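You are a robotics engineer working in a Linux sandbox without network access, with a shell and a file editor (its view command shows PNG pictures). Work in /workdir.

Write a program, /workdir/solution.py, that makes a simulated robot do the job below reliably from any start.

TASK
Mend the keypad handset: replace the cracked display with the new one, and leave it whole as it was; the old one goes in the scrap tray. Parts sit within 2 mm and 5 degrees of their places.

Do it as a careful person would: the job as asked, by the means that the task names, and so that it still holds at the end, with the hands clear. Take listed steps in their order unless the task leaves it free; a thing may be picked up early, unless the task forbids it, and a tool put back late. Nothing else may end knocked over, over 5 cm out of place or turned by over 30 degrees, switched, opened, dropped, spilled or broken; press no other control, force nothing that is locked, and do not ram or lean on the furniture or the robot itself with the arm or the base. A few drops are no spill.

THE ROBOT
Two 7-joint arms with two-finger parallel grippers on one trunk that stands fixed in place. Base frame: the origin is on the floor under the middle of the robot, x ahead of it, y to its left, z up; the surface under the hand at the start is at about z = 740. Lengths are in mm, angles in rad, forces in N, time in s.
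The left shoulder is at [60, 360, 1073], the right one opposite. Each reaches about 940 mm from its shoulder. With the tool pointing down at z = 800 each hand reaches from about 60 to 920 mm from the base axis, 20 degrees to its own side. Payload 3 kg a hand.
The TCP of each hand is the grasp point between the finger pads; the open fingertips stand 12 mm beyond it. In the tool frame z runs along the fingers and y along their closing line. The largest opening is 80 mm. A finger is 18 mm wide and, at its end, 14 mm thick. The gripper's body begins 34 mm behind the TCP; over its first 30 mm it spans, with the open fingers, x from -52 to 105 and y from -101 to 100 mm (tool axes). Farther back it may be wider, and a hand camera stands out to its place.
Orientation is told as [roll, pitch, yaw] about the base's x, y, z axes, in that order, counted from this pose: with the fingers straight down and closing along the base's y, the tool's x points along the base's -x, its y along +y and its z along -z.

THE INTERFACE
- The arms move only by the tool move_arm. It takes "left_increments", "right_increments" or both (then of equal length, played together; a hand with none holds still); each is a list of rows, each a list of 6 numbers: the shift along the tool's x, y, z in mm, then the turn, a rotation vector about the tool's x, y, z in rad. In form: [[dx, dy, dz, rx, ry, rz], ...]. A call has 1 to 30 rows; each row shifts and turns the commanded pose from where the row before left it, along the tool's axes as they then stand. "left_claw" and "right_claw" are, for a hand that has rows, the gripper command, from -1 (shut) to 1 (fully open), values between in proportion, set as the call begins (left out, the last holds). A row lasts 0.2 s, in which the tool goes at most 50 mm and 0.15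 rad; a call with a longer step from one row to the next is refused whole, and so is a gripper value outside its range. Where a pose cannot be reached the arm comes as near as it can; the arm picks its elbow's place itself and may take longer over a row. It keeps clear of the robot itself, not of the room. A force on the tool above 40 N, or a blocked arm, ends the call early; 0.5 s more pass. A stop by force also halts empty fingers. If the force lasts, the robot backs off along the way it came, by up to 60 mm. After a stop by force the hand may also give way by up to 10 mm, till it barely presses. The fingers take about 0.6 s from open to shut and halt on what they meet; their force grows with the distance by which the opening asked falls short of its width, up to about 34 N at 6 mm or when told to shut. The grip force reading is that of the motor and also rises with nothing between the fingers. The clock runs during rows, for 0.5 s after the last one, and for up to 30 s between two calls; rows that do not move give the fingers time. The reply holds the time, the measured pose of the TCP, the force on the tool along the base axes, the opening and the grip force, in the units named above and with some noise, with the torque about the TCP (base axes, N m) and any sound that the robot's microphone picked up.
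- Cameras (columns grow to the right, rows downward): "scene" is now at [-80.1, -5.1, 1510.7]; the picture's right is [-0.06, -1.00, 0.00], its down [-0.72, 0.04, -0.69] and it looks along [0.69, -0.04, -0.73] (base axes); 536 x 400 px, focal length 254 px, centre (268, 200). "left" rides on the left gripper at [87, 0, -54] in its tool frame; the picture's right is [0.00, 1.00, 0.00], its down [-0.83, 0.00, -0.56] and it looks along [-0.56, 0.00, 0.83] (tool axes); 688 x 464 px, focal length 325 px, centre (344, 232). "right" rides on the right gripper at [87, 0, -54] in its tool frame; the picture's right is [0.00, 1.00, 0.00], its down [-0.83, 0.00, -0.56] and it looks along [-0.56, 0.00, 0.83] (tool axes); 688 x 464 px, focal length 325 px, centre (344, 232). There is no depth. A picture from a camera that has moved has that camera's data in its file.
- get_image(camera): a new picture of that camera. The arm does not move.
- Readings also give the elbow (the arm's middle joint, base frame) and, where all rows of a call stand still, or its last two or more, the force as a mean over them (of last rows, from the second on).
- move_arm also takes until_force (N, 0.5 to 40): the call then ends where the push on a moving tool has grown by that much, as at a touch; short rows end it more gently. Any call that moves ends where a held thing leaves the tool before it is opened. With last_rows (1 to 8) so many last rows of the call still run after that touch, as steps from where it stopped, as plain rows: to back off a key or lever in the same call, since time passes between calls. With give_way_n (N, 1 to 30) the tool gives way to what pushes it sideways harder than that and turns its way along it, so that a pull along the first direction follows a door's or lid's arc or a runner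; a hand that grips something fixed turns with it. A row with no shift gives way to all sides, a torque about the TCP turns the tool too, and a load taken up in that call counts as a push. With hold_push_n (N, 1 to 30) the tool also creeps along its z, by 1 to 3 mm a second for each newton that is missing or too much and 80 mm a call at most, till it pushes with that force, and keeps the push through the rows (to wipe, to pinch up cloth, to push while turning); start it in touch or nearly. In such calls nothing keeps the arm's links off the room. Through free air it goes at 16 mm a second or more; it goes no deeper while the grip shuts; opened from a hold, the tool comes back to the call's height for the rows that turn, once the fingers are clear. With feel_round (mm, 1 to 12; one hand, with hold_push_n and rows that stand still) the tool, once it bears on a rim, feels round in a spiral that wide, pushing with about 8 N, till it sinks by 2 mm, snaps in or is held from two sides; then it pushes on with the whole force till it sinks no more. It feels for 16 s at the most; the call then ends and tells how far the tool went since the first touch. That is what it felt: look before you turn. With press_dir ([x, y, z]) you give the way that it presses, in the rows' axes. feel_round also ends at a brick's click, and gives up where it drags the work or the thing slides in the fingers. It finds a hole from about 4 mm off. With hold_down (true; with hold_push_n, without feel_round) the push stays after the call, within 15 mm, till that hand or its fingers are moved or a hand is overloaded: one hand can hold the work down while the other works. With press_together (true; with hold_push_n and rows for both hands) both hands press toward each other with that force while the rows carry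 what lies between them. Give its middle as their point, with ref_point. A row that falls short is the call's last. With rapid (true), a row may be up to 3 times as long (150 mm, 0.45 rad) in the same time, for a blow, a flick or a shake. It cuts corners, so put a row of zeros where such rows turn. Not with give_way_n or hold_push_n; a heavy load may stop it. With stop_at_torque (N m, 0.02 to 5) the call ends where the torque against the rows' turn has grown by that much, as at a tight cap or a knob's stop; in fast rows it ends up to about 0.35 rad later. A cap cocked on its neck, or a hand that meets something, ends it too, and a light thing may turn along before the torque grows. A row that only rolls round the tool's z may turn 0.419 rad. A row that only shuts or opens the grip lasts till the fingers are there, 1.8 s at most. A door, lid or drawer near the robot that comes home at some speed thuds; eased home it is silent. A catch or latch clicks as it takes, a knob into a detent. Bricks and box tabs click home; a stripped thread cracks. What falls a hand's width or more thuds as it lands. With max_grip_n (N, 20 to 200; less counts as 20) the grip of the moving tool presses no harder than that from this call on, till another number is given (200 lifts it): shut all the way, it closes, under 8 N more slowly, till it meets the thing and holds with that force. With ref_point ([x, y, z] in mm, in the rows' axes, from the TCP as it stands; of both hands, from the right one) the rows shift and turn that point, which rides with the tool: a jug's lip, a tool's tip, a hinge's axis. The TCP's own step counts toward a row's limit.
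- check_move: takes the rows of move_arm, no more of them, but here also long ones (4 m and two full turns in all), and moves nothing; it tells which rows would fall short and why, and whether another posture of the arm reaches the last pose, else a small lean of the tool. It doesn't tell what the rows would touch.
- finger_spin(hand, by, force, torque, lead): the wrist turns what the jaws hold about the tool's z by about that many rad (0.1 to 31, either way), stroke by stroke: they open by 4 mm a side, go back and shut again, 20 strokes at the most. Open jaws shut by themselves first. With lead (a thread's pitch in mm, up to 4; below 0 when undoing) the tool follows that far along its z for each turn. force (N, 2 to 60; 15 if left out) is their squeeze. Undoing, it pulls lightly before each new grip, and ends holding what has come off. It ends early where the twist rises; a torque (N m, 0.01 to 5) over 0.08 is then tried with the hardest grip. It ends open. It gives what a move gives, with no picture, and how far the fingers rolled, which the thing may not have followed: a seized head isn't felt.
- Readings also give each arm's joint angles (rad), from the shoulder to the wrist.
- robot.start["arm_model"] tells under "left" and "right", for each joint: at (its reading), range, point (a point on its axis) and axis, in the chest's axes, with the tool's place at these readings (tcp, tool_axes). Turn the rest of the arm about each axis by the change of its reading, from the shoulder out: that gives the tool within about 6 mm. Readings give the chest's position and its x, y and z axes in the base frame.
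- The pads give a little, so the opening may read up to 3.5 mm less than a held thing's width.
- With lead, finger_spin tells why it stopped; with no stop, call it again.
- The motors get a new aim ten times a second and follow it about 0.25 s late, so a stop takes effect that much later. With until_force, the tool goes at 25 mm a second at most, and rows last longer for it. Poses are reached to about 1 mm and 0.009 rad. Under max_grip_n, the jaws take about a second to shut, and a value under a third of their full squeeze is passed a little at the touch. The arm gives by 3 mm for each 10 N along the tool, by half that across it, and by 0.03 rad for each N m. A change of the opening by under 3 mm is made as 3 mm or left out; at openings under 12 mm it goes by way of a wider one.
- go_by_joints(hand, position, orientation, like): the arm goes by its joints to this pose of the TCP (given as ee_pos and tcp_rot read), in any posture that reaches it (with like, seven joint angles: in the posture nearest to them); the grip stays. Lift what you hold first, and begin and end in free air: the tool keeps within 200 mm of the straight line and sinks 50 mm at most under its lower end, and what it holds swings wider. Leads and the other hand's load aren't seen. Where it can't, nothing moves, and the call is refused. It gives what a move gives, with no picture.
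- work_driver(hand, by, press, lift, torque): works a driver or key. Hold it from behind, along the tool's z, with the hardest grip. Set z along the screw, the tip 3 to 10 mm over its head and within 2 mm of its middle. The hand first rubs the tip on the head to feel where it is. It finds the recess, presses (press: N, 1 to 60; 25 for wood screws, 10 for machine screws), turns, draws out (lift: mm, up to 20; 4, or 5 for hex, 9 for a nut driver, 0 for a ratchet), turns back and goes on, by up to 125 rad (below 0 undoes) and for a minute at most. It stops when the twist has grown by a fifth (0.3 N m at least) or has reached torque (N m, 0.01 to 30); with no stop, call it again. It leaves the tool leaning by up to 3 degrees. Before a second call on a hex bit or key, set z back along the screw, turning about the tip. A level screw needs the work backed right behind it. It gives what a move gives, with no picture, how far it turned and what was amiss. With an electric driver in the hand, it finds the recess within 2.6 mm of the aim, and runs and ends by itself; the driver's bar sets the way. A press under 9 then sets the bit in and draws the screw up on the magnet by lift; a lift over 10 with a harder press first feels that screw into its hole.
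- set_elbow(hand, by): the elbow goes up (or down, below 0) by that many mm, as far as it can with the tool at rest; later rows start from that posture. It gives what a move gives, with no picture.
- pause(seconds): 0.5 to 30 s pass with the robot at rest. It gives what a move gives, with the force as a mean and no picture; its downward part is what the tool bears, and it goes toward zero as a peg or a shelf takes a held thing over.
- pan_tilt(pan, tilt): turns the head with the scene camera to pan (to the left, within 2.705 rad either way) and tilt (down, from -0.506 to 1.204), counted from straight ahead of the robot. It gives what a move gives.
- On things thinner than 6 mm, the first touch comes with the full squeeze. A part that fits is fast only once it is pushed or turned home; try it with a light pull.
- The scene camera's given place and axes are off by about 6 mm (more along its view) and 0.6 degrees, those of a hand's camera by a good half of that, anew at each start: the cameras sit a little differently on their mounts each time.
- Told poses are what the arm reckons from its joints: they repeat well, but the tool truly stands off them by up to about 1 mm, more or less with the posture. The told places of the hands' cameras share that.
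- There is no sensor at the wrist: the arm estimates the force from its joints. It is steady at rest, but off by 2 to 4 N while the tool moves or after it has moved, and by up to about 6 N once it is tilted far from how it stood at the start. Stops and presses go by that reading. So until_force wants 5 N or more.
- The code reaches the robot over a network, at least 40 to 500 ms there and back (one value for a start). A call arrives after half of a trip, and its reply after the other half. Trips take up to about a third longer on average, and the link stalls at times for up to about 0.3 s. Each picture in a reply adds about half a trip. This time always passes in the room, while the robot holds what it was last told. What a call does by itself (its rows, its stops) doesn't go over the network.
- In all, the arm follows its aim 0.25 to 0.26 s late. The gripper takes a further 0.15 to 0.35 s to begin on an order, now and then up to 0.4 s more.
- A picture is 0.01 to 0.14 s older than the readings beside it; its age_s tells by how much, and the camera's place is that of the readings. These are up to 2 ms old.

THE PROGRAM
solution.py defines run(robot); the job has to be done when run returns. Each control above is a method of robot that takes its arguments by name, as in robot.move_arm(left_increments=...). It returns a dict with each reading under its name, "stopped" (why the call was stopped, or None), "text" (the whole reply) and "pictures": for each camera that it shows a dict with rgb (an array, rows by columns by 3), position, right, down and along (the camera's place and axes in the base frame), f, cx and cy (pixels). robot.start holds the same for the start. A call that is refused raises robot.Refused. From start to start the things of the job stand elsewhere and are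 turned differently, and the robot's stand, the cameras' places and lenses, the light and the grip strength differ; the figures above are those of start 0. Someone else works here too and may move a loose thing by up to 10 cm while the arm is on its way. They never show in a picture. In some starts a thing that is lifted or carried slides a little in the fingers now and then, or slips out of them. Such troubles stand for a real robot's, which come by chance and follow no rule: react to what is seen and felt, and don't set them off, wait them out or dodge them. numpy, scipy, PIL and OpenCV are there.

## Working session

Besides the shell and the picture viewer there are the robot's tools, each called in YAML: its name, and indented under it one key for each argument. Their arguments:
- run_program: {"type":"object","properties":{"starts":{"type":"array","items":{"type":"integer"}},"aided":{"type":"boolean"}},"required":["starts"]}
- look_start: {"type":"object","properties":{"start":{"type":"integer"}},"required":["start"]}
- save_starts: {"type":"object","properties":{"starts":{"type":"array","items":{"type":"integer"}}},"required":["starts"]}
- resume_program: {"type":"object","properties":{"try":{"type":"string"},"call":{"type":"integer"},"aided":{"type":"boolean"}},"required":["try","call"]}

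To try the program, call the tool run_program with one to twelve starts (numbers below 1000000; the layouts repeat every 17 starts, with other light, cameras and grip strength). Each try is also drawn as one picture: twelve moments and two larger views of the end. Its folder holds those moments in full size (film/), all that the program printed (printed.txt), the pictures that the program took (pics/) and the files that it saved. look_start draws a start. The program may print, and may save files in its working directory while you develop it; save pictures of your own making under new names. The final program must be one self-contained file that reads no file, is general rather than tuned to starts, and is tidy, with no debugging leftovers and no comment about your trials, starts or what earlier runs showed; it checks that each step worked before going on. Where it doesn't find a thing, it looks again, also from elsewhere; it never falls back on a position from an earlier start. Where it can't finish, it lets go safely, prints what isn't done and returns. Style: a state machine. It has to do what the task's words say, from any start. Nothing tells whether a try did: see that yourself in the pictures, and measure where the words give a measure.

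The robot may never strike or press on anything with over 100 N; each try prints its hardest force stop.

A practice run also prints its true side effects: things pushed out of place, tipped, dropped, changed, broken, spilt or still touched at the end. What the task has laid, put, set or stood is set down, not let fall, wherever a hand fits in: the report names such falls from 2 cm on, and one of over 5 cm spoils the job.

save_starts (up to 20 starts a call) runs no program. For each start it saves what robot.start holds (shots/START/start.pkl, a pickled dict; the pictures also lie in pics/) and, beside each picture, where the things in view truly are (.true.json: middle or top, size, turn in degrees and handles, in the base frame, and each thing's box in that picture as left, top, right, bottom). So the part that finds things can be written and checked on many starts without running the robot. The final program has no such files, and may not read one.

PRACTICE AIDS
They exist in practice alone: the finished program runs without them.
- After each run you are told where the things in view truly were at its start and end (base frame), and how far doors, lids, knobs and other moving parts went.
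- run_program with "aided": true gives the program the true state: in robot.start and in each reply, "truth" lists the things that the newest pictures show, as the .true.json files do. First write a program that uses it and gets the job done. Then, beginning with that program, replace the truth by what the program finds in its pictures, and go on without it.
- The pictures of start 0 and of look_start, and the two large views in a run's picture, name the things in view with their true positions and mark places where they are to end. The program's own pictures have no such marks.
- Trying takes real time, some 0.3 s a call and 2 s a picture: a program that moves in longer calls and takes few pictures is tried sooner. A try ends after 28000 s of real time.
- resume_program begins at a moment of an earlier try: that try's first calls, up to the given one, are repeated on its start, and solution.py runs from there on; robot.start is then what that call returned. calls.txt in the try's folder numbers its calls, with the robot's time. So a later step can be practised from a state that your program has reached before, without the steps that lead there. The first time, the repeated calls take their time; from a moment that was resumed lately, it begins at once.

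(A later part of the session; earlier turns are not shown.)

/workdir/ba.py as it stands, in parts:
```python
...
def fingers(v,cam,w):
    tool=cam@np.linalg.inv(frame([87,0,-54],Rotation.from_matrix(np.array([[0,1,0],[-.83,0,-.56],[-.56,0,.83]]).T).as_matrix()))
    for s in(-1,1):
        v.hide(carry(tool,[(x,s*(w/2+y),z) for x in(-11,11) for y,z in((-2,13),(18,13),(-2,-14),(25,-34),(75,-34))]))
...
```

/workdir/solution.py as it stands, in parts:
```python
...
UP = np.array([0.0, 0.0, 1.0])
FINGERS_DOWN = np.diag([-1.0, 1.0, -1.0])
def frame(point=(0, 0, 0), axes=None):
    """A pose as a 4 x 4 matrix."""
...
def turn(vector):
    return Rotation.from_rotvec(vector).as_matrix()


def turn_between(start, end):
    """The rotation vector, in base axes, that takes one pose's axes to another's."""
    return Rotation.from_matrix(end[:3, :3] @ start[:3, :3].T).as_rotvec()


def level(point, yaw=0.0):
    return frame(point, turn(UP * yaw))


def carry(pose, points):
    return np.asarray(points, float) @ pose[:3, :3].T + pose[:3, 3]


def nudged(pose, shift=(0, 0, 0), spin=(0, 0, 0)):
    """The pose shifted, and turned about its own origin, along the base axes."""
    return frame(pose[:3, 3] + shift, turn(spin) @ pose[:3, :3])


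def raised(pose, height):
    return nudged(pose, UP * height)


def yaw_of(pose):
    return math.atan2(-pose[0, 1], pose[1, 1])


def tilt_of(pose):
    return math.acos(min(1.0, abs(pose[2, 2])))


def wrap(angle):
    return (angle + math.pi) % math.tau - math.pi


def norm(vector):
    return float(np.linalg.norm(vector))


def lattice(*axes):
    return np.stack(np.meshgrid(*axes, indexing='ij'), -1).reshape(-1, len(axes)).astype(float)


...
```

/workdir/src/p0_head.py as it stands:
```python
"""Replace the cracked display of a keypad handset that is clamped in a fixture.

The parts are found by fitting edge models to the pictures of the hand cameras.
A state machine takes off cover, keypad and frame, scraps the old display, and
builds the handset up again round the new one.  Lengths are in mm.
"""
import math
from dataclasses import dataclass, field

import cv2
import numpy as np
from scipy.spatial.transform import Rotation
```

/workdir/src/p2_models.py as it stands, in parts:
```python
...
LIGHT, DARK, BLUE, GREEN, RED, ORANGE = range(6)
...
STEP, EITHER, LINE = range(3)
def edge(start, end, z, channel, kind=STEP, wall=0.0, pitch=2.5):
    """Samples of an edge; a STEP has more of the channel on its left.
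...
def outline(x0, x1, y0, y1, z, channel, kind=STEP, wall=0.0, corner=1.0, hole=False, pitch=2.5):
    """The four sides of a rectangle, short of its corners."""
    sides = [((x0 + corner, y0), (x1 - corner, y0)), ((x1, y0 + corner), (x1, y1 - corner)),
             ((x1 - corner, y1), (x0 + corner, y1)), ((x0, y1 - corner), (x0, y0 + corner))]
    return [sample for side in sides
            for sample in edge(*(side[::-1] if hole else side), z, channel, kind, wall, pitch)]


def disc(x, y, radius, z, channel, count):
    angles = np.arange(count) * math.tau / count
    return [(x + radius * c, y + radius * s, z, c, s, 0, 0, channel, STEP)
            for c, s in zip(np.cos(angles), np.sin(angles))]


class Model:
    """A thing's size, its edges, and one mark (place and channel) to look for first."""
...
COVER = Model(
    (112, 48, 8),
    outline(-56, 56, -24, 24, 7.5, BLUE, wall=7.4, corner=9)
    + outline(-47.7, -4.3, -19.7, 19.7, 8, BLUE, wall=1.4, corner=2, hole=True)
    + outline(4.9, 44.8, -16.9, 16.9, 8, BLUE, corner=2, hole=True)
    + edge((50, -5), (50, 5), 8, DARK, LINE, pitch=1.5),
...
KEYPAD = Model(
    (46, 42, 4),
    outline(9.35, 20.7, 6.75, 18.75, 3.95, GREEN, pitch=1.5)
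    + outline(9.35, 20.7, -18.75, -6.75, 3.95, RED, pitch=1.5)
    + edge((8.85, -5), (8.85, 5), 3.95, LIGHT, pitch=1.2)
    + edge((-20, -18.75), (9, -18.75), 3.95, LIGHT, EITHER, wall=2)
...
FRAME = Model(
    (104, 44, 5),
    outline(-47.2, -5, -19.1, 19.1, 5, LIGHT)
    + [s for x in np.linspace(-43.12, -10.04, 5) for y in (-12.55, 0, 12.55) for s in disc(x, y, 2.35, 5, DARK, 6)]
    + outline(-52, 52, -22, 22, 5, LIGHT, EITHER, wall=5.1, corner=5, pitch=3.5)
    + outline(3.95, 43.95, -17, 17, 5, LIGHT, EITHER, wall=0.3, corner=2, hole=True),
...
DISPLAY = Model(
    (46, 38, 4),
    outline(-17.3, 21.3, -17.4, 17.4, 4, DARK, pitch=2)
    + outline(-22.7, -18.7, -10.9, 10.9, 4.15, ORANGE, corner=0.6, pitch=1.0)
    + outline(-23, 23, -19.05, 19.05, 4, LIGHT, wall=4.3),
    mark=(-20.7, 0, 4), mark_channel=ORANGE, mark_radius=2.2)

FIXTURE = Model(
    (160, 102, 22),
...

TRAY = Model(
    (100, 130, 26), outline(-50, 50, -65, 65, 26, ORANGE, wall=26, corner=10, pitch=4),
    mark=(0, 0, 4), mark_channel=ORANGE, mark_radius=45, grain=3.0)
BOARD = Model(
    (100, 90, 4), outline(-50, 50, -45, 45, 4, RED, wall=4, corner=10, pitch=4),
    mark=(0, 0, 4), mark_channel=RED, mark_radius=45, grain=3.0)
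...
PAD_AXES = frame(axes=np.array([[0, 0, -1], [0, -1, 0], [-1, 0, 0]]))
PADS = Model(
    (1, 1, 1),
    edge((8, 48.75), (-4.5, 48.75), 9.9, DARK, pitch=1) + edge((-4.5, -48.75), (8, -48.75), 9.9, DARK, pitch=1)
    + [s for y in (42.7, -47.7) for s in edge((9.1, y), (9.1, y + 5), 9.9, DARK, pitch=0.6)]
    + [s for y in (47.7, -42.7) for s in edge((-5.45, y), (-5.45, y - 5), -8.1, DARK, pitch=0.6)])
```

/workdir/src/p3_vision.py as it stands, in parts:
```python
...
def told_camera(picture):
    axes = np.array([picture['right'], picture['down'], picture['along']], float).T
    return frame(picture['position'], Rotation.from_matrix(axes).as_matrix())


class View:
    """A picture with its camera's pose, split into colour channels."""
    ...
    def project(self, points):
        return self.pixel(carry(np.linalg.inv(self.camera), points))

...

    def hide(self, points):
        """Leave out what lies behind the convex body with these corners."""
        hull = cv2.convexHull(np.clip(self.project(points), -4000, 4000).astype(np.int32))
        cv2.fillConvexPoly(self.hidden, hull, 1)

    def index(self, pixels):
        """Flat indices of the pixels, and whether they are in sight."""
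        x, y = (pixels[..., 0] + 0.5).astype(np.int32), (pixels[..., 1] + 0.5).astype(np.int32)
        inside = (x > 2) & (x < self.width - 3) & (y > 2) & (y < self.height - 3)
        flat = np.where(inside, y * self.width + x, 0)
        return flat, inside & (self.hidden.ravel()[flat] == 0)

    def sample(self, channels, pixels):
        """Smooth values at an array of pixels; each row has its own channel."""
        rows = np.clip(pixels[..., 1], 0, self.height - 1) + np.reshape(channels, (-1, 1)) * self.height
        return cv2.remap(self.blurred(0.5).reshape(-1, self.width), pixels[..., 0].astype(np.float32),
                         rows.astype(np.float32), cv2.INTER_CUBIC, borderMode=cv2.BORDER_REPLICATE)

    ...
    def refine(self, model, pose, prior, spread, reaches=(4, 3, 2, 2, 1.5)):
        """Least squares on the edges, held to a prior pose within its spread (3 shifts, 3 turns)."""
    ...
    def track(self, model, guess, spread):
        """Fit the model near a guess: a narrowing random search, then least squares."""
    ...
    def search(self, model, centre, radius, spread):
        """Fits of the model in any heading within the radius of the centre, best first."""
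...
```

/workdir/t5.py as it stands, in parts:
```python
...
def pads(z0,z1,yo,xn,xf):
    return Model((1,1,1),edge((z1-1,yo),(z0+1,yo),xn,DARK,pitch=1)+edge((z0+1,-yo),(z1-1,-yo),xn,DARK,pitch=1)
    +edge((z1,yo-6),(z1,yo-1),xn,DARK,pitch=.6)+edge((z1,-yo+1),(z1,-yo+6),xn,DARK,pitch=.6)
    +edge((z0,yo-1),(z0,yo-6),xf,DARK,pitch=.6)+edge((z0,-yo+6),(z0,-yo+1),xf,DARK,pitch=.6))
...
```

```bash
cd /workdir && cat runs/010_start0/log.txt
```

```text
 [ 0.  0. 80.] [-0.1  0.  79.9] [0. 0. 0.] [ 0.    0.   -0.11]
x [ 0.15  0.   80.  ] [-0.1 -0.1 79.9] [0. 0. 0.] [0. 0. 0.]
x [ 0.3  0.  80. ] [-0.1 -0.1 79.9] [0. 0. 0.] [0. 0. 0.]
x [ 0.45  0.   80.  ] [-0.1 -0.1 79.9] [0. 0. 0.] [0. 0. 0.]
x [ 0.6  0.  80. ] [-0.1 -0.1 79.9] [0. 0. 0.] [0. 0. 0.]
x [ 0.75  0.   80.  ] [-0.1 -0.1 79.9] [0. 0. 0.] [0. 0. 0.]
x [ 0.9  0.  80. ] [ 0.7  0.  80. ] [0. 0. 0.] [0. 0. 0.]
x [ 1.05  0.   80.  ] [ 0.7  0.  80.1] [0. 0. 0.] [0. 0. 0.]
x [ 1.2  0.  80. ] [ 0.8  0.  80.1] [0. 0. 0.] [0. 0. 0.]
x [ 1.35  0.   80.  ] [ 0.7  0.  80.1] [0. 0. 0.] [0. 0. 0.]
x [ 1.5  0.  80. ] [ 0.8  0.  80.1] [0. 0. 0.] [0. 0. 0.]
x [ 1.65  0.   80.  ] [ 0.7  0.  80.1] [0. 0. 0.] [0. 0. 0.]
x [ 1.8  0.  80. ] [ 0.8  0.  80.1] [0. 0. 0.] [0. 0. 0.]
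x [ 1.95  0.   80.  ] [ 0.8  0.  80.1] [0. 0. 0.] [0. 0. 0.]
x [ 2.1  0.  80. ] [ 0.7  0.  80.1] [0. 0. 0.] [0. 0. 0.]
x [ 1.95  0.   80.  ] [ 0.7  0.  80.1] [0. 0. 0.] [0. 0. 0.]
x [ 1.8  0.  80. ] [ 0.7  0.  80.1] [0. 0. 0.] [0. 0. 0.]
x [ 1.65  0.   80.  ] [ 0.8  0.  80.1] [0. 0. 0.] [0. 0. 0.]
x [ 1.5  0.  80. ] [ 0.7  0.  80.1] [0. 0. 0.] [0. 0. 0.]
x [ 1.35  0.   80.  ] [ 0.7  0.  80.1] [0. 0. 0.] [0. 0. 0.]
x [ 1.2  0.  80. ] [ 0.7  0.  80.1] [0. 0. 0.] [0. 0. 0.]
x [ 1.05  0.   80.  ] [ 0.8  0.  80.1] [0. 0. 0.] [0. 0. 0.]
x [ 0.9  0.  80. ] [ 0.7  0.  80.1] [0. 0. 0.] [0. 0. 0.]
x [ 0.75  0.   80.  ] [ 0.7  0.  80.1] [0. 0. 0.] [0. 0. 0.]
x [ 0.6  0.  80. ] [ 0.8  0.  80.1] [0. 0. 0.] [0. 0. 0.]
x [ 0.45  0.   80.  ] [ 0.8  0.  80.1] [0. 0. 0.] [0. 0. 0.]
x [ 0.3  0.  80. ] [ 0.1 -0.3 80. ] [0. 0. 0.] [0. 0. 0.]
x [ 0.15  0.   80.  ] [ 0.1 -0.3 80. ] [0. 0. 0.] [0. 0. 0.]
x [ 0.  0. 80.] [ 0.1 -0.3 80. ] [0. 0. 0.] [0. 0. 0.]
yaw [ 0.  0. 80.] [ 0.1 -0.3 80. ] [0.   0.   0.11] [0. 0. 0.]
yaw [ 0.  0. 80.] [ 0.1 -0.3 80. ] [0.   0.   0.23] [0. 0. 0.]
yaw [ 0.  0. 80.] [ 0.1 -0.3 80. ] [0.   0.   0.34] [0.   0.   0.52]
yaw [ 0.  0. 80.] [ 0.1 -0.3 80. ] [0.   0.   0.46] [0.   0.   0.52]
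yaw [ 0.  0. 80.] [ 0.  -0.3 80. ] [0.   0.   0.57] [0.   0.   0.52]
yaw [ 0.  0. 80.] [ 0.  -0.3 80. ] [0.   0.   0.69] [0.   0.   0.52]
yaw [ 0.  0. 80.] [ 0.1 -0.3 80. ] [0.  0.  0.8] [0.   0.   0.52]
yaw [ 0.  0. 80.] [ 0.  -0.3 80. ] [0.   0.   0.92] [0.   0.   1.03]
yaw [ 0.  0. 80.] [ 0.  -0.3 80. ] [0.  0.  0.8] [0.   0.   1.03]
yaw [ 0.  0. 80.] [ 0.  -0.3 80. ] [0.   0.   0.69] [0.   0.   0.52]
yaw [ 0.  0. 80.] [ 0.  -0.3 80. ] [0.   0.   0.57] [0.   0.   0.52]
yaw [ 0.  0. 80.] [ 0.  -0.3 80. ] [0.   0.   0.46] [0.   0.   0.52]
yaw [ 0.  0. 80.] [ 0.  -0.3 80. ] [0.   0.   0.34] [0.   0.   0.52]
yaw [ 0.  0. 80.] [ 0.  -0.3 80. ] [0.   0.   0.23] [0.   0.   0.52]
yaw [ 0.  0. 80.] [ 0.  -0.2 80. ] [0.   0.   0.11] [0. 0. 0.]
yaw [ 0.  0. 80.] [ 0.  -0.3 79.9] [0. 0. 0.] [0. 0. 0.]
pitch [ 0.  0. 80.] [ 0.  -0.3 80. ] [0.   0.11 0.  ] [0. 0. 0.]
pitch [ 0.  0. 80.] [ 0.  -0.3 80. ] [0.   0.23 0.  ] [0. 0. 0.]
pitch [ 0.  0. 80.] [ 0.1 -0.3 79.9] [0.   0.34 0.  ] [0.   0.52 0.  ]
pitch [ 0.  0. 80.] [ 0.1 -0.2 80. ] [0.   0.46 0.  ] [0.   0.52 0.  ]
pitch [ 0.  0. 80.] [ 0.1 -0.3 80. ] [0.   0.57 0.  ] [0.   0.52 0.  ]
pitch [ 0.  0. 80.] [ 0.1 -0.2 80. ] [0.   0.69 0.  ] [0.   0.52 0.  ]
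pitch [ 0.  0. 80.] [ 0.1 -0.2 80. ] [0.  0.8 0. ] [0.   0.52 0.  ]
pitch [ 0.  0. 80.] [ 0.2 -0.3 79.9] [0.   0.92 0.  ] [0.   0.97 0.  ]
away and back [ 0.  0. 80.] [-0.1 -0.5 79.6] [0. 0. 0.] [0. 0. 0.]
away and back [ 0.2  0.2 80.2] [-0.3  0.2 79.7] [0. 0. 0.] [0. 0. 0.]
away and back [ 0.4  0.4 80.4] [ 0.   0.3 80. ] [0. 0. 0.] [0. 0. 0.]
away and back [ 0.6  0.6 80.6] [ 0.5  0.6 80.1] [0. 0. 0.] [0. 0. 0.]
away and back [ 0.8  0.8 80.8] [ 0.7  0.8 80.9] [0. 0. 0.] [0. 0. 0.]
away and back [ 1.  1. 81.] [ 1.2  1.  81. ] [0. 0. 0.] [0. 0. 0.]
yawed [ 0.  0. 80.] [ 0.1  0.  79.2] [ 0.    0.   28.65] [-0.17 -0.04 28.42]
x [ 0.3  0.  80. ] [ 0.1  0.  79.2] [ 0.    0.   28.65] [-0.17 -0.04 28.42]
x [ 0.6  0.  80. ] [ 0.1  0.  79.2] [ 0.    0.   28.65] [-0.17 -0.04 28.42]
x [ 0.9  0.  80. ] [ 1.1 -0.2 79.4] [ 0.    0.   28.65] [-0.17 -0.04 28.42]
x [ 1.2  0.  80. ] [ 1.1 -0.1 79.4] [ 0.    0.   28.65] [-0.17 -0.04 28.42]
x [ 1.5  0.  80. ] [ 1.1 -0.2 79.4] [ 0.    0.   28.65] [-0.17 -0.04 28.42]
x [ 1.8  0.  80. ] [ 1.7  0.3 79.5] [ 0.    0.   28.65] [-0.17 -0.04 28.42]
x [ 2.1  0.  80. ] [ 1.7  0.2 79.5] [ 0.    0.   28.65] [-0.17 -0.04 28.42]
x [ 2.4  0.  80. ] [ 2.4 -0.2 79.8] [ 0.    0.   28.65] [-0.17 -0.04 28.42]
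 [ 0.  0. 80.] [ 0.3  0.4 80.2] [0. 0. 0.] [ 0.    0.11 -0.11]
joints [ 0.  0. 80.] [ 0.3  0.4 80.2] [0. 0. 0.] [ 0.    0.11 -0.11]
joints [ 0.25  0.25 80.  ] [ 0.3  0.4 80.2] [0. 0. 0.] [ 0.    0.11 -0.11]
joints [ 0.5  0.5 80. ] [ 0.3  0.4 80.2] [0. 0. 0.] [ 0.    0.11 -0.11]
joints [ 0.75  0.75 80.  ] [ 0.3  0.4 80.2] [0. 0. 0.] [ 0.    0.11 -0.11]
joints [ 1.  1. 80.] [ 1.3  1.3 79.8] [0. 0. 0.] [ 0.    0.11 -0.11]
```

```bash
cd /workdir && python - <<'E'
s=open('src/p2_models.py').read()
a=s.index('FIXTURE = Model('); b=s.index('TRAY = Model(')
s=s[:a]+'''FIXTURE_EDGES = (
    edge((-62, -30.8), (62, -30.8), 21.3, DARK, wall=12.65, pitch=3)
    + edge((62, 30.8), (-62, 30.8), 21.3, DARK, wall=12.65, pitch=3)
    + edge((-63.9, 29), (-63.9, 12), 21.3, DARK, wall=12.65, pitch=1.5)
    + edge((-63.9, -12), (-63.9, -29), 21.3, DARK, wall=12.65, pitch=1.5)
    + [s for x in (-71, 71) for y in (-43, 43) for s in disc(x, y, 1.52, 9.6, DARK, 12)]
    + outline(-79, 79, -51.2, 51.2, 8.2, LIGHT, EITHER, wall=8.5, corner=8, pitch=6))
FIXTURE = Model((160, 102, 22), FIXTURE_EDGES)
BARE_FIXTURE = Model((160, 102, 22), FIXTURE_EDGES + outline(-54.3, 54.3, -22.35, 22.35, 29, GREEN, corner=9))

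'''+s[b:]
open('src/p2_models.py','w').write(s)
s=open('src/p3_vision.py').read()
s=s.replace('''    def hide(self, points):
        """Leave out what lies behind the convex body with these corners."""
        hull = cv2.convexHull(np.clip(self.project(points), -4000, 4000).astype(np.int32))
        cv2.fillConvexPoly(self.hidden, hull, 1)
''','''    def behind(self, corners):
        """The same view, less what the convex body with these corners covers."""
        other = copy.copy(self)
        hull = cv2.convexHull(np.clip(self.project(corners), -4000, 4000).astype(np.int32))
        other.hidden = cv2.fillConvexPoly(self.hidden.copy(), hull, 1)
        return other
''')
s=s.rstrip('\n')+'''

    def shows_cracks(self, pose):
        """Whether the glass of the display at this pose has bright lines in it."""
        pixels = self.project(carry(pose, lattice(np.arange(-13, 17, 0.5), np.arange(-13, 13, 0.5), [4])))
        glass = self.sample(LIGHT, pixels.reshape(60, -1, 2))
        lines = cv2.morphologyEx(cv2.GaussianBlur(glass, (0, 0), 1), cv2.MORPH_TOPHAT, np.ones((9, 9)))
        return bool(np.percentile(lines, 93) > 0.035)


'''
open('src/p3_vision.py','w').write(s)
s=open('src/p0_head.py').read()
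s=s.replace('import math\nfrom dataclasses import dataclass, field','import copy\nimport itertools\nimport math\nfrom dataclasses import dataclass')
open('src/p0_head.py','w').write(s)
E
cat > src/p4_hand.py <<'E'
# --------------------------------------------------------------------- hands
# A hand's pose has its origin at the TCP, z up along the fingers and y along their closing line.

TIP = 12.0                  # the fingertips stand this far beyond the TCP
FULL_OPENING = 80.0
TOUCH_FORCE = 5.0
STRETCH_EASY, STRETCH_MOST = 690.0, 712.0       # from shoulder to wrist
WRIST_TURN_MOST = 1.9
PALM = np.vstack([lattice(np.linspace(-52, 52, 5), np.linspace(-100, 100, 11), [34]),
                  lattice((-105, -80), (-40, -20, 0, 20, 40), [34])])
FINGER = np.vstack([lattice((-8, -4, 0, 4, 8), (2, 7, 12), [-TIP]),
                    lattice((-9, 0, 9), (0, 7, 14), (-9, -3, 4)),
                    lattice((-10, 10), [24], [14]), lattice((-11, 11), [35], [24])])


def hand_points(opening):
    """Points on the outside of a hand."""
    finger = FINGER + [0, opening / 2, 0]
    return np.vstack([finger, finger * [1, -1, 1], PALM])


class Hand:
    """One arm with its gripper and camera."""

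    def __init__(self, robot, side):
        self.robot, self.side, self.reading = robot, side, robot.start
        sign = 1 if side == 'left' else -1
        self.shoulder = np.array([60.0, sign * 360.0, 1073.0])
        self.home = level((380, sign * 450, 1050))
        self.aim = self.pose
        self.told_mount = np.linalg.inv(self.pose) @ told_camera(robot.start['pictures'][side])
        self.mount = self.told_mount
        self.sounds = []

    @property
    def pose(self):
        return frame(self.reading[self.side + '_ee_pos'],
                     Rotation.from_euler('xyz', self.reading[self.side + '_tcp_rot']).as_matrix())

    @property
    def gap(self):
        return self.reading[self.side + '_finger_gap']

    @property
    def force(self):
        return np.array(self.reading[self.side + '_contact_force'], float)

    def stretch(self, pose):
        """How far the arm has to stretch for this pose; infinite where the wrist cannot turn so far."""
        way = pose[:3, 3] - self.shoulder
        if abs(wrap(yaw_of(pose) - math.atan2(way[1], way[0]))) > WRIST_TURN_MOST or norm(way[:2]) < 280:
            return math.inf
        x, y, z = carry(np.linalg.inv(pose), self.shoulder)
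        return math.hypot(math.hypot(x, y) - 88, z - 207)

    def call(self, rows, **options):
        """Play rows; tell whether they ran to their end."""
        self.reading = self.robot.move_arm(**{self.side + '_increments': rows}, **options)
        self.sounds += [line for line in self.reading['text'].splitlines() if line.startswith('heard')]
        if self.reading['stopped']:
            self.aim = self.pose
        return not self.reading['stopped']

    def move(self, goal, step=40.0, rest=0, loaded=False, **options):
        """Go straight to a pose, by so many mm a row; tell whether nothing stopped the move."""
        shift = goal[:3, 3] - self.aim[:3, 3]
        spin = self.aim[:3, :3].T @ turn_between(self.aim, goal)
        count = max(1, math.ceil(norm(shift) / step), math.ceil(norm(spin) / min(0.13, 0.02 + step / 250)))
        rows = [np.concatenate([FINGERS_DOWN @ (self.aim[:3, :3] @ turn(spin * i / count)).T @ shift,
                                FINGERS_DOWN @ spin]) / count for i in range(count)] + [np.zeros(6)] * rest
        for first in range(0, len(rows), 30):
            if not self.call([row.tolist() for row in rows[first:first + 30]], **options):
                return False
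        fell_short = norm(self.pose[:3, 3] - goal[:3, 3]) > 3 or norm(turn_between(self.pose, goal)) > 0.03
        self.aim = self.pose if fell_short and not loaded else goal
        return True

    def settle(self, goal, step=8.0, within=(0.35, 0.35, 0.5)):
        """Move, then trim the aim until the readings are as near to the goal as the arm can get."""
        trim = np.zeros(3)
        for _ in range(4):
            if not self.move(nudged(goal, trim), step, rest=1):
                return False
            error = goal[:3, 3] - self.pose[:3, 3]
            if np.all(np.abs(error) <= within):
                break
            trim += np.where(np.abs(error) > within, np.clip(0.7 * error, -0.6, 0.6), 0)
        return True

    def touch(self, shift):
        """Move slowly until something is touched; tell whether that happened."""
        return not self.move(nudged(self.aim, shift), step=1.0, until_force=TOUCH_FORCE)

    def set_opening(self, opening):
        self.call([[0.0] * 6] * 5, **{self.side + '_claw': min(1.0, 2 * opening / FULL_OPENING - 1)})

    def travel(self, goal, height, opening=None):
        """Go to a pose with empty fingers, no lower than the given height on the way."""
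        claw = {} if opening is None else {self.side + '_claw': min(1.0, 2 * opening / FULL_OPENING - 1)}
        if norm((goal - self.aim)[:2, 3]) > 12 or norm(turn_between(self.aim, goal)) > 0.2:
            if self.aim[2, 3] < height - 2:
                self.move(raised(self.aim, height - self.aim[2, 3]), 20)
            if goal[2, 3] < height - 2:
                self.move(raised(goal, height - goal[2, 3]), **claw)
        return self.move(goal, 40 if goal[2, 3] > height - 2 else 15, rest=2, **claw)

    def picture(self):
        return self.robot.get_image(camera=self.side)['pictures'][self.side]

    def calibrate(self, picture):
        """Find the camera's true place on the hand from where it sees the open pads."""
        fit = View(picture, self.told_mount).track(PADS, PAD_AXES, (3.5, 3.5, 3.5, 0.003, 0.003, 0.003))
        if fit.match > 0.8:
            self.mount = PAD_AXES @ np.linalg.inv(fit.pose) @ self.told_mount
        return fit.match > 0.8

    def view_of(self, picture):
        """The picture as a view, with the fingers left out."""
        pose = told_camera(picture) @ np.linalg.inv(self.told_mount)
        view = View(picture, pose @ self.mount)
        half = self.gap / 2
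        for sign in (1, -1):
            pad = lattice((-9, 9), sign * np.array([half, half + 15]), (-10, 6))
            link = lattice((-11, 11), sign * np.array([half + 12, half + 70]), [36])
            view = view.behind(carry(pose, pad)).behind(carry(pose, np.vstack([pad[np.abs(pad[:, 1]) > half + 1], link])))
        return view

    def look(self):
        return self.view_of(self.picture())

    def pose_in(self, view):
        """The hand's pose at the moment of the view."""
        return view.camera @ np.linalg.inv(self.mount)


E
cat > src/p5_bench.py <<'E'
# ----------------------------------------------------------------- the bench

TABLE_Z = 740.0
TRAY_FLOOR = 4.0
PEDESTAL_TOP = 14.0
AT_REST = (2.5, 2.5, 1.5, 0.02, 0.02, 0.04)         # spreads of a pose: shifts, then turns
TUMBLED = (4.0, 4.0, 7.0, 0.2, 0.2, 0.08)
IN_HAND = (3.0, 1.0, 2.0, 0.04, 0.08, 0.03)
FLAT = (6.0, 6.0, 2.0, 0.01, 0.01, 0.06)

# Solid blocks, as the middle of the underside and the size.
FIXTURE_BLOCKS = [((0, 0, 0), (158, 103, 8.4)), ((0, 0, 0), (128, 62, 22)), ((0, 0, 0), (112, 48, 29)),
                  ((0, 0, 0), (126, 30, 26)), ((-75, 0, 0), (24, 17, 24)),
                  ((-42, 0, 0), (14, 61, 26)), ((42, 0, 0), (14, 61, 26))]
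TRAY_BLOCKS = [((0, 0, 0), (100, 130, TRAY_FLOOR)), ((48, 0, 0), (5, 130, 26)), ((-48, 0, 0), (5, 130, 26)),
               ((0, 63, 0), (100, 5, 26)), ((0, -63, 0), (100, 5, 26))]
BOARD_BLOCKS = [((0, 0, 0), (100, 90, 4.5)), ((0, 0, 0), (34, 26, PEDESTAL_TOP - 1))]


@dataclass(eq=False)
class Thing:
    name: str
    model: Model
    blocks: list = None
    pose: np.ndarray = None

    def solids(self):
        blocks = self.blocks or [((0, 0, 0), self.model.size)]
        return [(self.pose @ frame(point), np.array(size, float)) for point, size in blocks]


@dataclass(eq=False)
class Part(Thing):
    seat: tuple = None          # its place in the fixture's axes
    width: float = 0.0          # between the pads
    tips: float = 1.0           # the fingertips stay this far above its underside
    lead_in: float = 3.0        # it meets its guides within this height of the seat
    play: float = 0.9           # how far it can lie to one side in its seat
    press_at: float = None      # where a part that snaps in is pressed, along the handset
    cracked: bool = None


def overlap(points, solids):
    """How deep the deepest of the points lies in any of the solids."""
    deepest = -math.inf
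    for pose, size in solids:
        local = (points - pose[:3, 3]) @ pose[:3, :3] - UP * size[2] / 2
        deepest = max(deepest, (size / 2 - np.abs(local)).min(1).max())
    return deepest


def gaps(places, thing):
    """The distance over the table from each place to the thing's outline."""
    local = (np.asarray(places)[..., :2] - thing.pose[:2, 3]) @ level((0, 0, 0), yaw_of(thing.pose))[:2, :2]
    return np.linalg.norm(np.maximum(np.abs(local) - thing.model.size[:2] / 2, 0), axis=-1)


def between(start, end):
    return np.linspace(np.asarray(start)[:2], np.asarray(end)[:2], 25)


class Bench:
    """What lies where on the table, as last seen."""

    def __init__(self):
        self.fixture = Thing('fixture', FIXTURE, FIXTURE_BLOCKS)
        self.tray = Thing('scrap tray', TRAY, TRAY_BLOCKS)
        self.board = Thing('parts board', BOARD, BOARD_BLOCKS)
        self.cover = Part('front cover', COVER, seat=(0, 0, 29), width=48, tips=1.6, lead_in=10.5, press_at=6.5)
        self.keypad = Part('keypad', KEYPAD, seat=(-26, 0, 34), width=38, tips=1.7, lead_in=2.5, play=1.3)
        self.frame = Part('display frame', FRAME, seat=(0, 0, 29), width=44, tips=1.3, lead_in=5.5, press_at=0.0)
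        self.old = Part('cracked display', DISPLAY, seat=(24, 0, 29), width=38, cracked=True)
        self.new = Part('new display', DISPLAY, seat=(24, 0, 29), width=38, cracked=False)
        self.parts = [self.cover, self.keypad, self.frame, self.old, self.new]

    def others(self, part):
        return [thing for thing in [self.fixture, self.tray, self.board] + self.parts
                if thing is not part and thing.pose is not None]

    def solids(self, part):
        """All that is in the way of a hand that goes for this part, the table too."""
        table = (frame((600, 0, self.fixture.pose[2, 3] - 50)), np.array([2000.0, 2000.0, 50.0]))
        return [table] + [solid for thing in self.others(part) for solid in thing.solids()]

    def seat(self, part):
        return self.fixture.pose @ frame(part.seat)

    def seat_error(self, part):
        """How far the part's corners lie to the side of their places, and its middle and highest corner above."""
        corners = part.model.corners[::2]
        off = carry(np.linalg.inv(self.seat(part)) @ part.pose, corners) - corners
        return np.abs(off[:, :2]).max(), off[:, 2].mean(), off[:, 2].max()

    def at_seat(self, part):
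        return part.pose is not None and norm((part.pose - self.seat(part))[:3, 3]) < 6

    def in_tray(self, part):
        corners = carry(np.linalg.inv(self.tray.pose) @ part.pose, part.model.corners)
        return bool(np.all(np.abs(corners[:, :2]) < (49, 64)) and corners[:, 2].mean() < 22)

    def tray_place(self):
        heading = (yaw_of(self.tray.pose) + math.pi / 2) % math.pi - math.pi / 2
        return level(self.tray.pose[:3, 3] + UP * TRAY_FLOOR, heading if abs(heading) < 1 else 0.0)

    def carry_height(self, part, start, end):
        """The height at which a part's underside clears all that lies on its way."""
        reach = norm(part.model.size[:2]) / 2 + 25
        tops = [carry(pose, lattice((-0.5, 0.5), (-0.5, 0.5), [1]) * size)[:, 2].max()
                for thing in self.others(part) if gaps(between(start, end), thing).min() < reach
                for pose, size in thing.solids()]
        return max([self.fixture.pose[2, 3] + 26] + tops) + 6

    def free_place(self, part, hands, onward=None):
        """A clear place on the table that all these hands reach, on a clear way from the part and onward."""
        home = self.fixture.pose[:3, 3]
        loose = [thing for thing in self.others(part) if norm((thing.pose[:3, 3] - home)[:2]) > 60]
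        lanes = [between(home, thing.pose[:3, 3]) for thing in loose]
        half = part.model.size[:2] / 2
        room = lattice(np.linspace(-1, 1, 7), np.linspace(-1, 1, 7)) * (half + [0, 22])
        best, least = None, math.inf
        for place in home + lattice(np.arange(-270, 21, 15), np.arange(-300, 301, 15), [0]):
            if max(hand.stretch(level(place + UP * 13)) for hand in hands) > STRETCH_EASY:
                continue
            ways = [between(place, end[:3, 3]) for end in (part.pose, onward) if end is not None]
            cost = sum(norm(way[-1] - way[0]) for way in ways)
            if cost > least:
                continue
            clearance = min(gaps(place[:2] + room, thing).min() - (25 if thing in (self.fixture, self.tray) else 5)
                            for thing in self.others(part))
            if clearance < 5:
                continue
            cost += 4 * max(0, 30 - clearance)
            cost += sum(3 * max(0, half[1] + 15 - gaps(way[:-4], thing).min()) for way in ways for thing in loose)
            cost += sum(3 * max(0, 45 - np.linalg.norm(lane[:, None] - place[:2] - room, axis=2).min())
                        for lane in lanes)
            if cost < least:
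                best, least = level(place), cost
        return best


# --------------------------------------------------------------------- grips

@dataclass
class Grip:
    hand: Hand
    pose: np.ndarray
    width: float
    opening: float
    cost: float


def strain(hand, pose):
    """The cost of an arm's posture; infinite where the pose is out of reach."""
    stretch = hand.stretch(pose)
    return math.inf if stretch > STRETCH_MOST else max(0.0, stretch - STRETCH_EASY) / 5 + abs(yaw_of(pose))


def grip_choices(part):
    """Hand poses round the part, each with its cost, the width held and the opening."""
    length = part.model.size[0]
    shifts = (0, -10, 10, -22, 22, -34, 34) if length > 60 else (0, -6, 6, -12, 12)
    for quarter in (0, 2) if length > 60 else (0, 2, 1, 3):
        side = part.pose @ level((0, 0, 0), quarter * math.pi / 2)
        width = length if quarter % 2 else part.width
        roll, pitch, yaw = Rotation.from_matrix(side[:3, :3]).as_euler('xyz')
        leans = {pitch: 0.0, 0.0: 0.2 + 6 * abs(pitch), -0.09: 2.0, -0.16: 3.5, -0.23: 5.0, 0.16: 4.0}
        for shift, lean, share, higher, spare in itertools.product(
                shifts, leans, (1, 0.6, 0.2), (0, 0.8, 1.6), (12, 7, 4)):
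            cost = (leans[lean] + abs(shift) / 6 + (1 - share) * (1 + 20 * abs(roll)) + 2.5 * higher
                    + (12 - spare) / 3 + (0, 7, 4, 7)[quarter] + 8 * max(0, abs(lean) - 0.25))
            yield cost, (side, shift, (share * roll, lean, yaw), part.tips + higher), width, width + spare


def plan_grip(bench, part, hands, goal, busy):
    """The cheapest clear grip; one that also serves to put the part at its goal is preferred."""
    solids = bench.solids(part)
    far_side = bench.fixture.pose[0, 3] + 105
    best = None
    for cost, (side, shift, angles, tips), width, opening in sorted(grip_choices(part), key=lambda c: c[0]):
        if best and cost >= best.cost:
            break
        axes = Rotation.from_euler('xyz', angles).as_matrix()
        pose = frame(carry(side, (shift, 0, tips)) + axes @ UP * TIP, axes)
        points = carry(pose, hand_points(opening))
        if overlap(points, solids) > -0.3:
            continue
        cost += max(0.0, points[:, 0].max() - far_side) / 25
        there = None if goal is None else goal @ np.linalg.inv(part.pose) @ pose
        for hand in hands:
            total = cost + strain(hand, pose) + (0.0 if hand is busy else 0.7)
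            if there is not None:
                total += min(15.0, strain(hand, there) if suits(bench, part, there, goal, width) else math.inf)
            if total < (best.cost if best else math.inf):
                best = Grip(hand, pose, width, opening, total)
    return best


def suits(bench, part, pose, goal, width):
    """Whether a hand at this pose can lay the part at the goal without touching anything itself."""
    held = np.linalg.inv(goal) @ pose
    square = abs(yaw_of(held)) < 0.2 and abs(held[0, 3]) < 0.22 * part.model.size[0] or part is bench.old
    return square and tilt_of(pose) < 0.3 and overlap(carry(pose, hand_points(width + 6)), bench.solids(part)) < 0.5


E
cat > src/p6_job.py <<'E'
# ----------------------------------------------------------- the state machine

TABLE, SCRAP, SEAT = 'onto the table', 'into the scrap tray', 'into the handset'
TRAVEL_Z = TABLE_Z + 80
HOVER = 32.0
CARRY_STEP = 14.0
PRESS_MOST = 36.0
TRIES_PER_STEP = 14


class Job:
    """Each state is a method that does one thing, checks it, and returns the next state."""

    def __init__(self, robot):
        self.robot = robot
        self.hands = [Hand(robot, 'left'), Hand(robot, 'right')]
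        self.hand = self.hands[0]
        self.bench = bench = Bench()
        self.steps = [(bench.cover, TABLE), (bench.keypad, TABLE), (bench.frame, TABLE), (bench.old, SCRAP),
                      (bench.new, SEAT), (bench.frame, SEAT), (bench.keypad, SEAT), (bench.cover, SEAT)]
        self.tries = 0
        self.misfits = 0
        self.reopenings = 0
        self.grip = None        # the grip in use
        self.held = None        # the held part's pose in the hand's axes
        self.snapped = False
        self.trouble = None

    def run(self):
        state = self.survey
        while state:
            try:
                state = state()
            except self.robot.Refused as refusal:
                state = None if state == self.give_up else self.fail(f'a move was refused ({refusal})')

    @property
    def part(self):
        return self.steps[0][0]

    @property
    def destination(self):
        return self.steps[0][1]

    # ---- looking

    def use(self, hand):
        """Make this the working hand, with the other one out of its way."""
        for other in self.hands:
            if other is not hand and norm((other.aim - other.home)[:3, 3]) > 10:
                other.travel(other.home, TRAVEL_Z + 60, FULL_OPENING)
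        self.hand = hand

    def look_at(self, point, height, heading=0.0):
        """A view of a point from the nearer side, by the working hand if it reaches."""
        pose = level(np.array([*point[:2], TABLE_Z + height]), heading) @ frame((-0.55 * (height - 70), 0, 0))
        pose[0, 3] = min(pose[0, 3], self.bench.fixture.pose[0, 3] + 10 if self.bench.fixture.pose is not None else 560)
        hand = self.hand
        if hand.stretch(pose) > STRETCH_EASY:
            hand = min(self.hands, key=lambda h: h.stretch(pose))
        way = (pose[:3, 3] - hand.shoulder) * [1, 1, 0]
        pose = nudged(pose, -way / norm(way) * np.clip(hand.stretch(pose) - STRETCH_EASY, 0, 100))
        self.use(hand)
        hand.travel(pose, TRAVEL_Z, FULL_OPENING)
        return hand.look()

    def is_it(self, thing, view, fit):
        """Whether a fit is this thing and not its twin or a picture of it."""
        if not fit.good or tilt_of(fit.pose) > 1.0 or not -6 < fit.pose[2, 3] - TABLE_Z < 50:
            return False
        return getattr(thing, 'cracked', None) is None or view.shows_cracks(fit.pose) == thing.cracked

    def spot(self, thing, view, centre=None, radius=130.0):
        """Look for a thing in one view: where it was, then round about.  Note its pose if it is found."""
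        loose = isinstance(thing, Part)
        fits = []
        if thing.pose is not None:
            fits.append(view.track(thing.model, thing.pose, AT_REST if loose else FLAT))
        if radius and not (fits and fits[0].match > 0.72 and self.is_it(thing, view, fits[0])):
            centre = thing.pose[:3, 3] if centre is None else centre
            if loose:
                fits += [view.track(thing.model, fit.pose, TUMBLED) for fit in fits]
            for height in (3, 26) if loose else (0,):
                fits += view.search(thing.model, (*centre[:2], TABLE_Z + height), radius, TUMBLED if loose else FLAT)
        fits = [fit for fit in fits if self.is_it(thing, view, fit)]
        if fits:
            best = max(fits, key=lambda fit: fit.match * fit.sight ** 0.5)
            thing.pose = view.refine(thing.model, best.pose, best.pose, TUMBLED, (2, 1.5)).pose if loose else best.pose
        return bool(fits)

    def hunt(self, thing, centre):
        """Look for a thing from several places, ever farther from the centre."""
        for shift, height, heading in (((0, 0), 140, 0), ((0, 0), 130, 0.6), ((0, 0), 130, -0.6), ((-30, 0), 220, 0),
                                       ((0, 150), 170, 0), ((0, -150), 170, 0), ((-130, 0), 170, 0),
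                                       ((-100, 250), 220, 0), ((-100, -250), 220, 0)):
            point = np.asarray(centre)[:2] + shift
            if self.spot(thing, self.look_at(point, height, heading), point, 1.2 * height):
                return True
        return False

    def refit_fixture(self, view):
        """Take the fixture's pose from this view, so that parts are measured against it in one picture."""
        bench = self.bench
        bare = not any(bench.at_seat(part) and part is not self.part for part in (bench.frame, bench.cover))
        fit = view.track(BARE_FIXTURE if bare and self.part.model is DISPLAY else FIXTURE, bench.fixture.pose,
                         (1.5, 1.5, 0.8, 0.005, 0.005, 0.008))
        if fit.match > 0.5 and fit.sight > 0.3:
            bench.fixture.pose = fit.pose

    def notice_changes(self, view):
        """Find again any loose thing that should be in plain sight and is not where it was."""
        for thing in self.bench.others(self.part):
            if thing is self.bench.fixture or thing in self.bench.parts and self.bench.at_seat(thing):
                continue
            if view.index(view.project(carry(thing.pose, thing.model.corners)))[1].all():
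                self.spot(thing, view)

    def see_held(self):
        """Measure the held part's pose in the hand; give the view of what lies behind it, or None if it is gone."""
        if self.hand.gap < self.grip.width - 7:
            return None
        view = self.hand.look()
        hand, model = self.hand.pose_in(view), self.part.model
        fit = view.track(model, hand @ self.held, IN_HAND)
        if fit.match < 0.7:
            fit = max(fit, view.track(model, hand @ self.held, np.multiply(IN_HAND, 2.5)), key=lambda f: f.match)
        if fit.good:
            self.held = np.linalg.inv(hand) @ fit.pose
        self.part.pose = hand @ self.held
        return view.behind(carry(self.part.pose, model.corners * [1.03, 1.05, 1]))

    # ---- handling

    def goal(self):
        """Where the present step wants its part; None where any free place will do."""
        if self.destination == SEAT:
            return self.bench.seat(self.part)
        return self.bench.tray_place() if self.destination == SCRAP else None

    def over(self, pose, height):
        """This hand pose, at the height where the lowest of part and fingertips is at the given height."""
        points = np.vstack([carry(self.held, self.part.model.corners), hand_points(self.grip.width)])
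        return raised(pose, height - carry(pose, points)[:, 2].min())

    def bring(self, pose):
        """Carry the part, low and slowly, to above this hand pose; tell whether it is still held."""
        hand = self.hand
        height = self.bench.carry_height(self.part, hand.aim[:3, 3], pose[:3, 3])
        start = self.over(hand.aim, height)
        if start[2, 3] > hand.aim[2, 3] + 1 and not hand.move(start, 6):
            return False
        return hand.move(self.over(pose, height), CARRY_STEP, rest=2)

    def let_go(self):
        """Open the fingers and lift them off the part."""
        self.part.pose = self.hand.pose @ self.held
        self.hand.set_opening(self.grip.width + 9)
        self.held = None
        self.hand.move(self.hand.aim @ frame(UP * 10), 4)
        self.hand.move(raised(self.hand.aim, HOVER - 10), 12, rest=2)

    def lower(self, pose):
        """Lower the part toward this hand pose until it bears on something; tell whether it is still held."""
        if self.hand.move(raised(pose, 6), 4, until_force=2 * TOUCH_FORCE):
            self.hand.touch(UP * -12)
        return self.hand.gap > self.grip.width - 7

    def fail(self, trouble):
        self.trouble = trouble
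        return self.give_up

    # ---- states

    def survey(self):
        """Calibrate both cameras and find handset, tray and parts board."""
        bench, views = self.bench, []
        for hand in self.hands:
            picture = self.robot.start['pictures'][hand.side]
            for height in (120, 170, 220):
                if hand.calibrate(picture):
                    break
                self.use(hand)
                hand.travel(level((470, hand.home[1, 3] / 2, TABLE_Z + height)), TRAVEL_Z, FULL_OPENING)
                picture = hand.picture()
            views.append(hand.view_of(picture))
        for thing, height in ((bench.cover, 29), (bench.tray, 0), (bench.board, 0)):
            further = (self.look_at((x, y), 240) for x in (650, 520) for y in (0, 230, -230))
            for view in itertools.chain(views, further):
                fits = view.search(thing.model, (680, 0, TABLE_Z + height), 480, FLAT)
                if fits:
                    thing.pose = fits[0].pose
                    break
            else:
                return self.fail(f'the {thing.name} is nowhere to be seen')
        return self.measure_fixture

    def measure_fixture(self):
        """Look at the handset from near by and note where its parts and the new display are."""
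        bench = self.bench
        self.hand = min(self.hands, key=lambda hand: hand.stretch(bench.cover.pose))
        for height in (130, 105, 160):
            view = self.look_at(bench.cover.pose[:3, 3], height)
            if not self.spot(bench.cover, view):
                continue
            fit = view.track(FIXTURE, bench.cover.pose @ frame(UP * -29), (1, 1, 1, 0.01, 0.01, 0.01))
            if fit.good:
                bench.fixture.pose = fit.pose
                for part in (bench.keypad, bench.frame, bench.old):
                    part.pose = bench.seat(part)
                bench.new.pose = raised(bench.board.pose, PEDESTAL_TOP)
                return self.choose_grip
        return self.fail('the fixture is not to be seen round the handset')

    def next_step(self):
        self.steps.pop(0)
        self.tries = self.misfits = 0
        return self.find if self.steps else self.finish

    def find(self):
        """Find the part of the present step: where it was last, else farther afield."""
        part = self.part
        if self.destination == SCRAP and self.tries == 0:
            tray = self.bench.tray
            if not self.spot(tray, self.look_at(tray.pose[:3, 3], 200)) and not self.hunt(tray, tray.pose[:3, 3]):
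                return self.fail('the scrap tray is nowhere to be seen')
        if self.bench.at_seat(part) and self.tries == 0:
            return self.choose_grip
        if self.hunt(part, part.pose[:3, 3]):
            return self.judge
        return self.fail(f'the {part.name} is nowhere to be seen')

    def choose_grip(self):
        """Go above the part, look again, and plan the grip anew until plan and hand agree."""
        part, bench = self.part, self.bench
        self.tries += 1
        if self.tries > TRIES_PER_STEP:
            return self.fail(f'the {part.name} would not go {self.destination}')
        self.grip = plan_grip(bench, part, self.hands, self.goal(), self.hand)
        for _ in range(4):
            if self.grip is None:
                return self.fail(f'there is no room to grip the {part.name}')
            self.use(self.grip.hand)
            above = raised(self.grip.pose, HOVER)
            self.hand.travel(above, TRAVEL_Z, self.grip.opening)
            view = self.hand.look()
            if gaps(part.pose[:3, 3], bench.fixture) < 10:
                self.refit_fixture(view)
            if not self.spot(part, view):
                return self.find
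            self.notice_changes(view)
            self.grip = plan_grip(bench, part, self.hands, self.goal(), self.hand)
            if (self.grip and self.grip.hand is self.hand and norm(turn_between(above, self.grip.pose)) < 0.12
                    and norm((raised(self.grip.pose, HOVER) - above)[:3, 3]) < 10):
                return self.grasp
        return self.find

    def grasp(self):
        """Go down round the part, shut the fingers and draw it off its seat."""
        hand, grip, part = self.hand, self.grip, self.part
        hand.set_opening(grip.opening)
        hand.move(raised(grip.pose, HOVER - 12), 10)
        if not (hand.move(raised(grip.pose, 2), 4, until_force=2 * TOUCH_FORCE)
                and hand.settle(grip.pose, 2, (1.0, 0.5, 0.35))):
            hand.move(raised(hand.aim, HOVER), 10)
            return self.find
        hand.set_opening(0)
        self.held = np.linalg.inv(hand.pose) @ part.pose
        if not grip.width - 3.5 < hand.gap < grip.width + 2:
            self.let_go()
            return self.find
        hand.move(raised(hand.aim, 9), 1.5)
        self.snapped = False
        return self.route

    def route(self):
        """Take the part to its goal if this grip serves for that, else by way of the table."""
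        goal = self.goal()
        if self.see_held() is None:
            return self.lost
        if goal is not None:
            pose = goal @ np.linalg.inv(self.held)
            if strain(self.hand, pose) < math.inf and suits(self.bench, self.part, pose, goal, self.grip.width):
                return self.insert if self.destination == SEAT else self.scrap
        return self.lay_down

    def lay_down(self):
        """Set the part on a free place of the table, turned the way it is wanted."""
        goal, hand = self.goal(), self.hand
        taker = hand if goal is None else min(self.hands, key=lambda h: h.stretch(goal))
        place = None
        for _ in range(3):
            before, place = place, self.bench.free_place(self.part, (hand, taker), goal)
            if place is None:
                return self.fail(f'there is no free place for the {self.part.name}')
            pose = self.laying_pose(place)
            if not self.bring(pose) or (view := self.see_held()) is None:
                return self.lost
            self.notice_changes(view)
            if overlap(carry(raised(pose, 3), np.vstack([hand_points(self.grip.width + 16), carry(
                    self.held, self.part.model.corners)])), self.bench.solids(self.part)[1:]) < -3:
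                break
        if not self.lower(self.laying_pose(place)):
            return self.lost
        self.let_go()
        return self.check

    def laying_pose(self, place):
        """The hand's pose that lays the part at this place, as flat and as straight as the wrist allows."""
        pose = place @ np.linalg.inv(self.held)
        roll, pitch, yaw = Rotation.from_matrix(pose[:3, :3]).as_euler('xyz')
        if abs(yaw) > 1.3:
            yaw = math.copysign(1.3, yaw if abs(yaw) < 2.6 else -yaw_of(self.hand.aim) or 1)
        axes = Rotation.from_euler('xyz', (np.clip(roll, -0.15, 0.15), np.clip(pitch, -0.25, 0.35), yaw)).as_matrix()
        return self.over(frame(place[:3, 3] - axes @ self.held[:3, 3], axes), place[2, 3])

    def scrap(self):
        """Set the old display down in the middle of the tray."""
        tray = self.bench.tray
        for _ in range(3):
            place = self.bench.tray_place()
            pose = self.laying_pose(place)
            if strain(self.hand, pose) == math.inf:
                return self.lay_down
            if not self.bring(pose) or (view := self.see_held()) is None:
                return self.lost
            self.notice_changes(view)
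            if not self.sees_tray(view):
                return self.lay_down
            if norm((tray.pose - place)[:2, 3]) < 8:
                break
        if not self.lower(self.laying_pose(self.bench.tray_place())):
            return self.lost
        self.let_go()
        return self.check

    def sees_tray(self, view):
        """Whether the tray is below the hand: yellow lies all round the middle of where it should be."""
        tray = self.bench.tray
        flat, seen = view.index(view.project(carry(tray.pose, lattice((-30, -15, 0), (-45, -25, 0, 25, 45), [4]))))
        yellow = view.planes[ORANGE].ravel()[flat[seen]] > 0.12
        return yellow.size > 3 and yellow.mean() > 0.85 or self.spot(tray, view)

    def insert(self):
        """Line the part up over its seat by eye, lower it, and correct until it lies in its guides."""
        hand, part, bench = self.hand, self.part, self.bench
        if not self.bring(bench.seat(part) @ np.linalg.inv(self.held)):
            return self.lost
        touching, attempts = False, 0
        for _ in range(12):
            view = self.see_held()
            if view is None:
                return self.lost
            self.refit_fixture(view)
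            pose = bench.seat(part) @ np.linalg.inv(self.held)
            if not suits(bench, part, pose, bench.seat(part), self.grip.width) or strain(hand, pose) == math.inf:
                return self.lay_down
            aside, above, _ = bench.seat_error(part)
            if touching:
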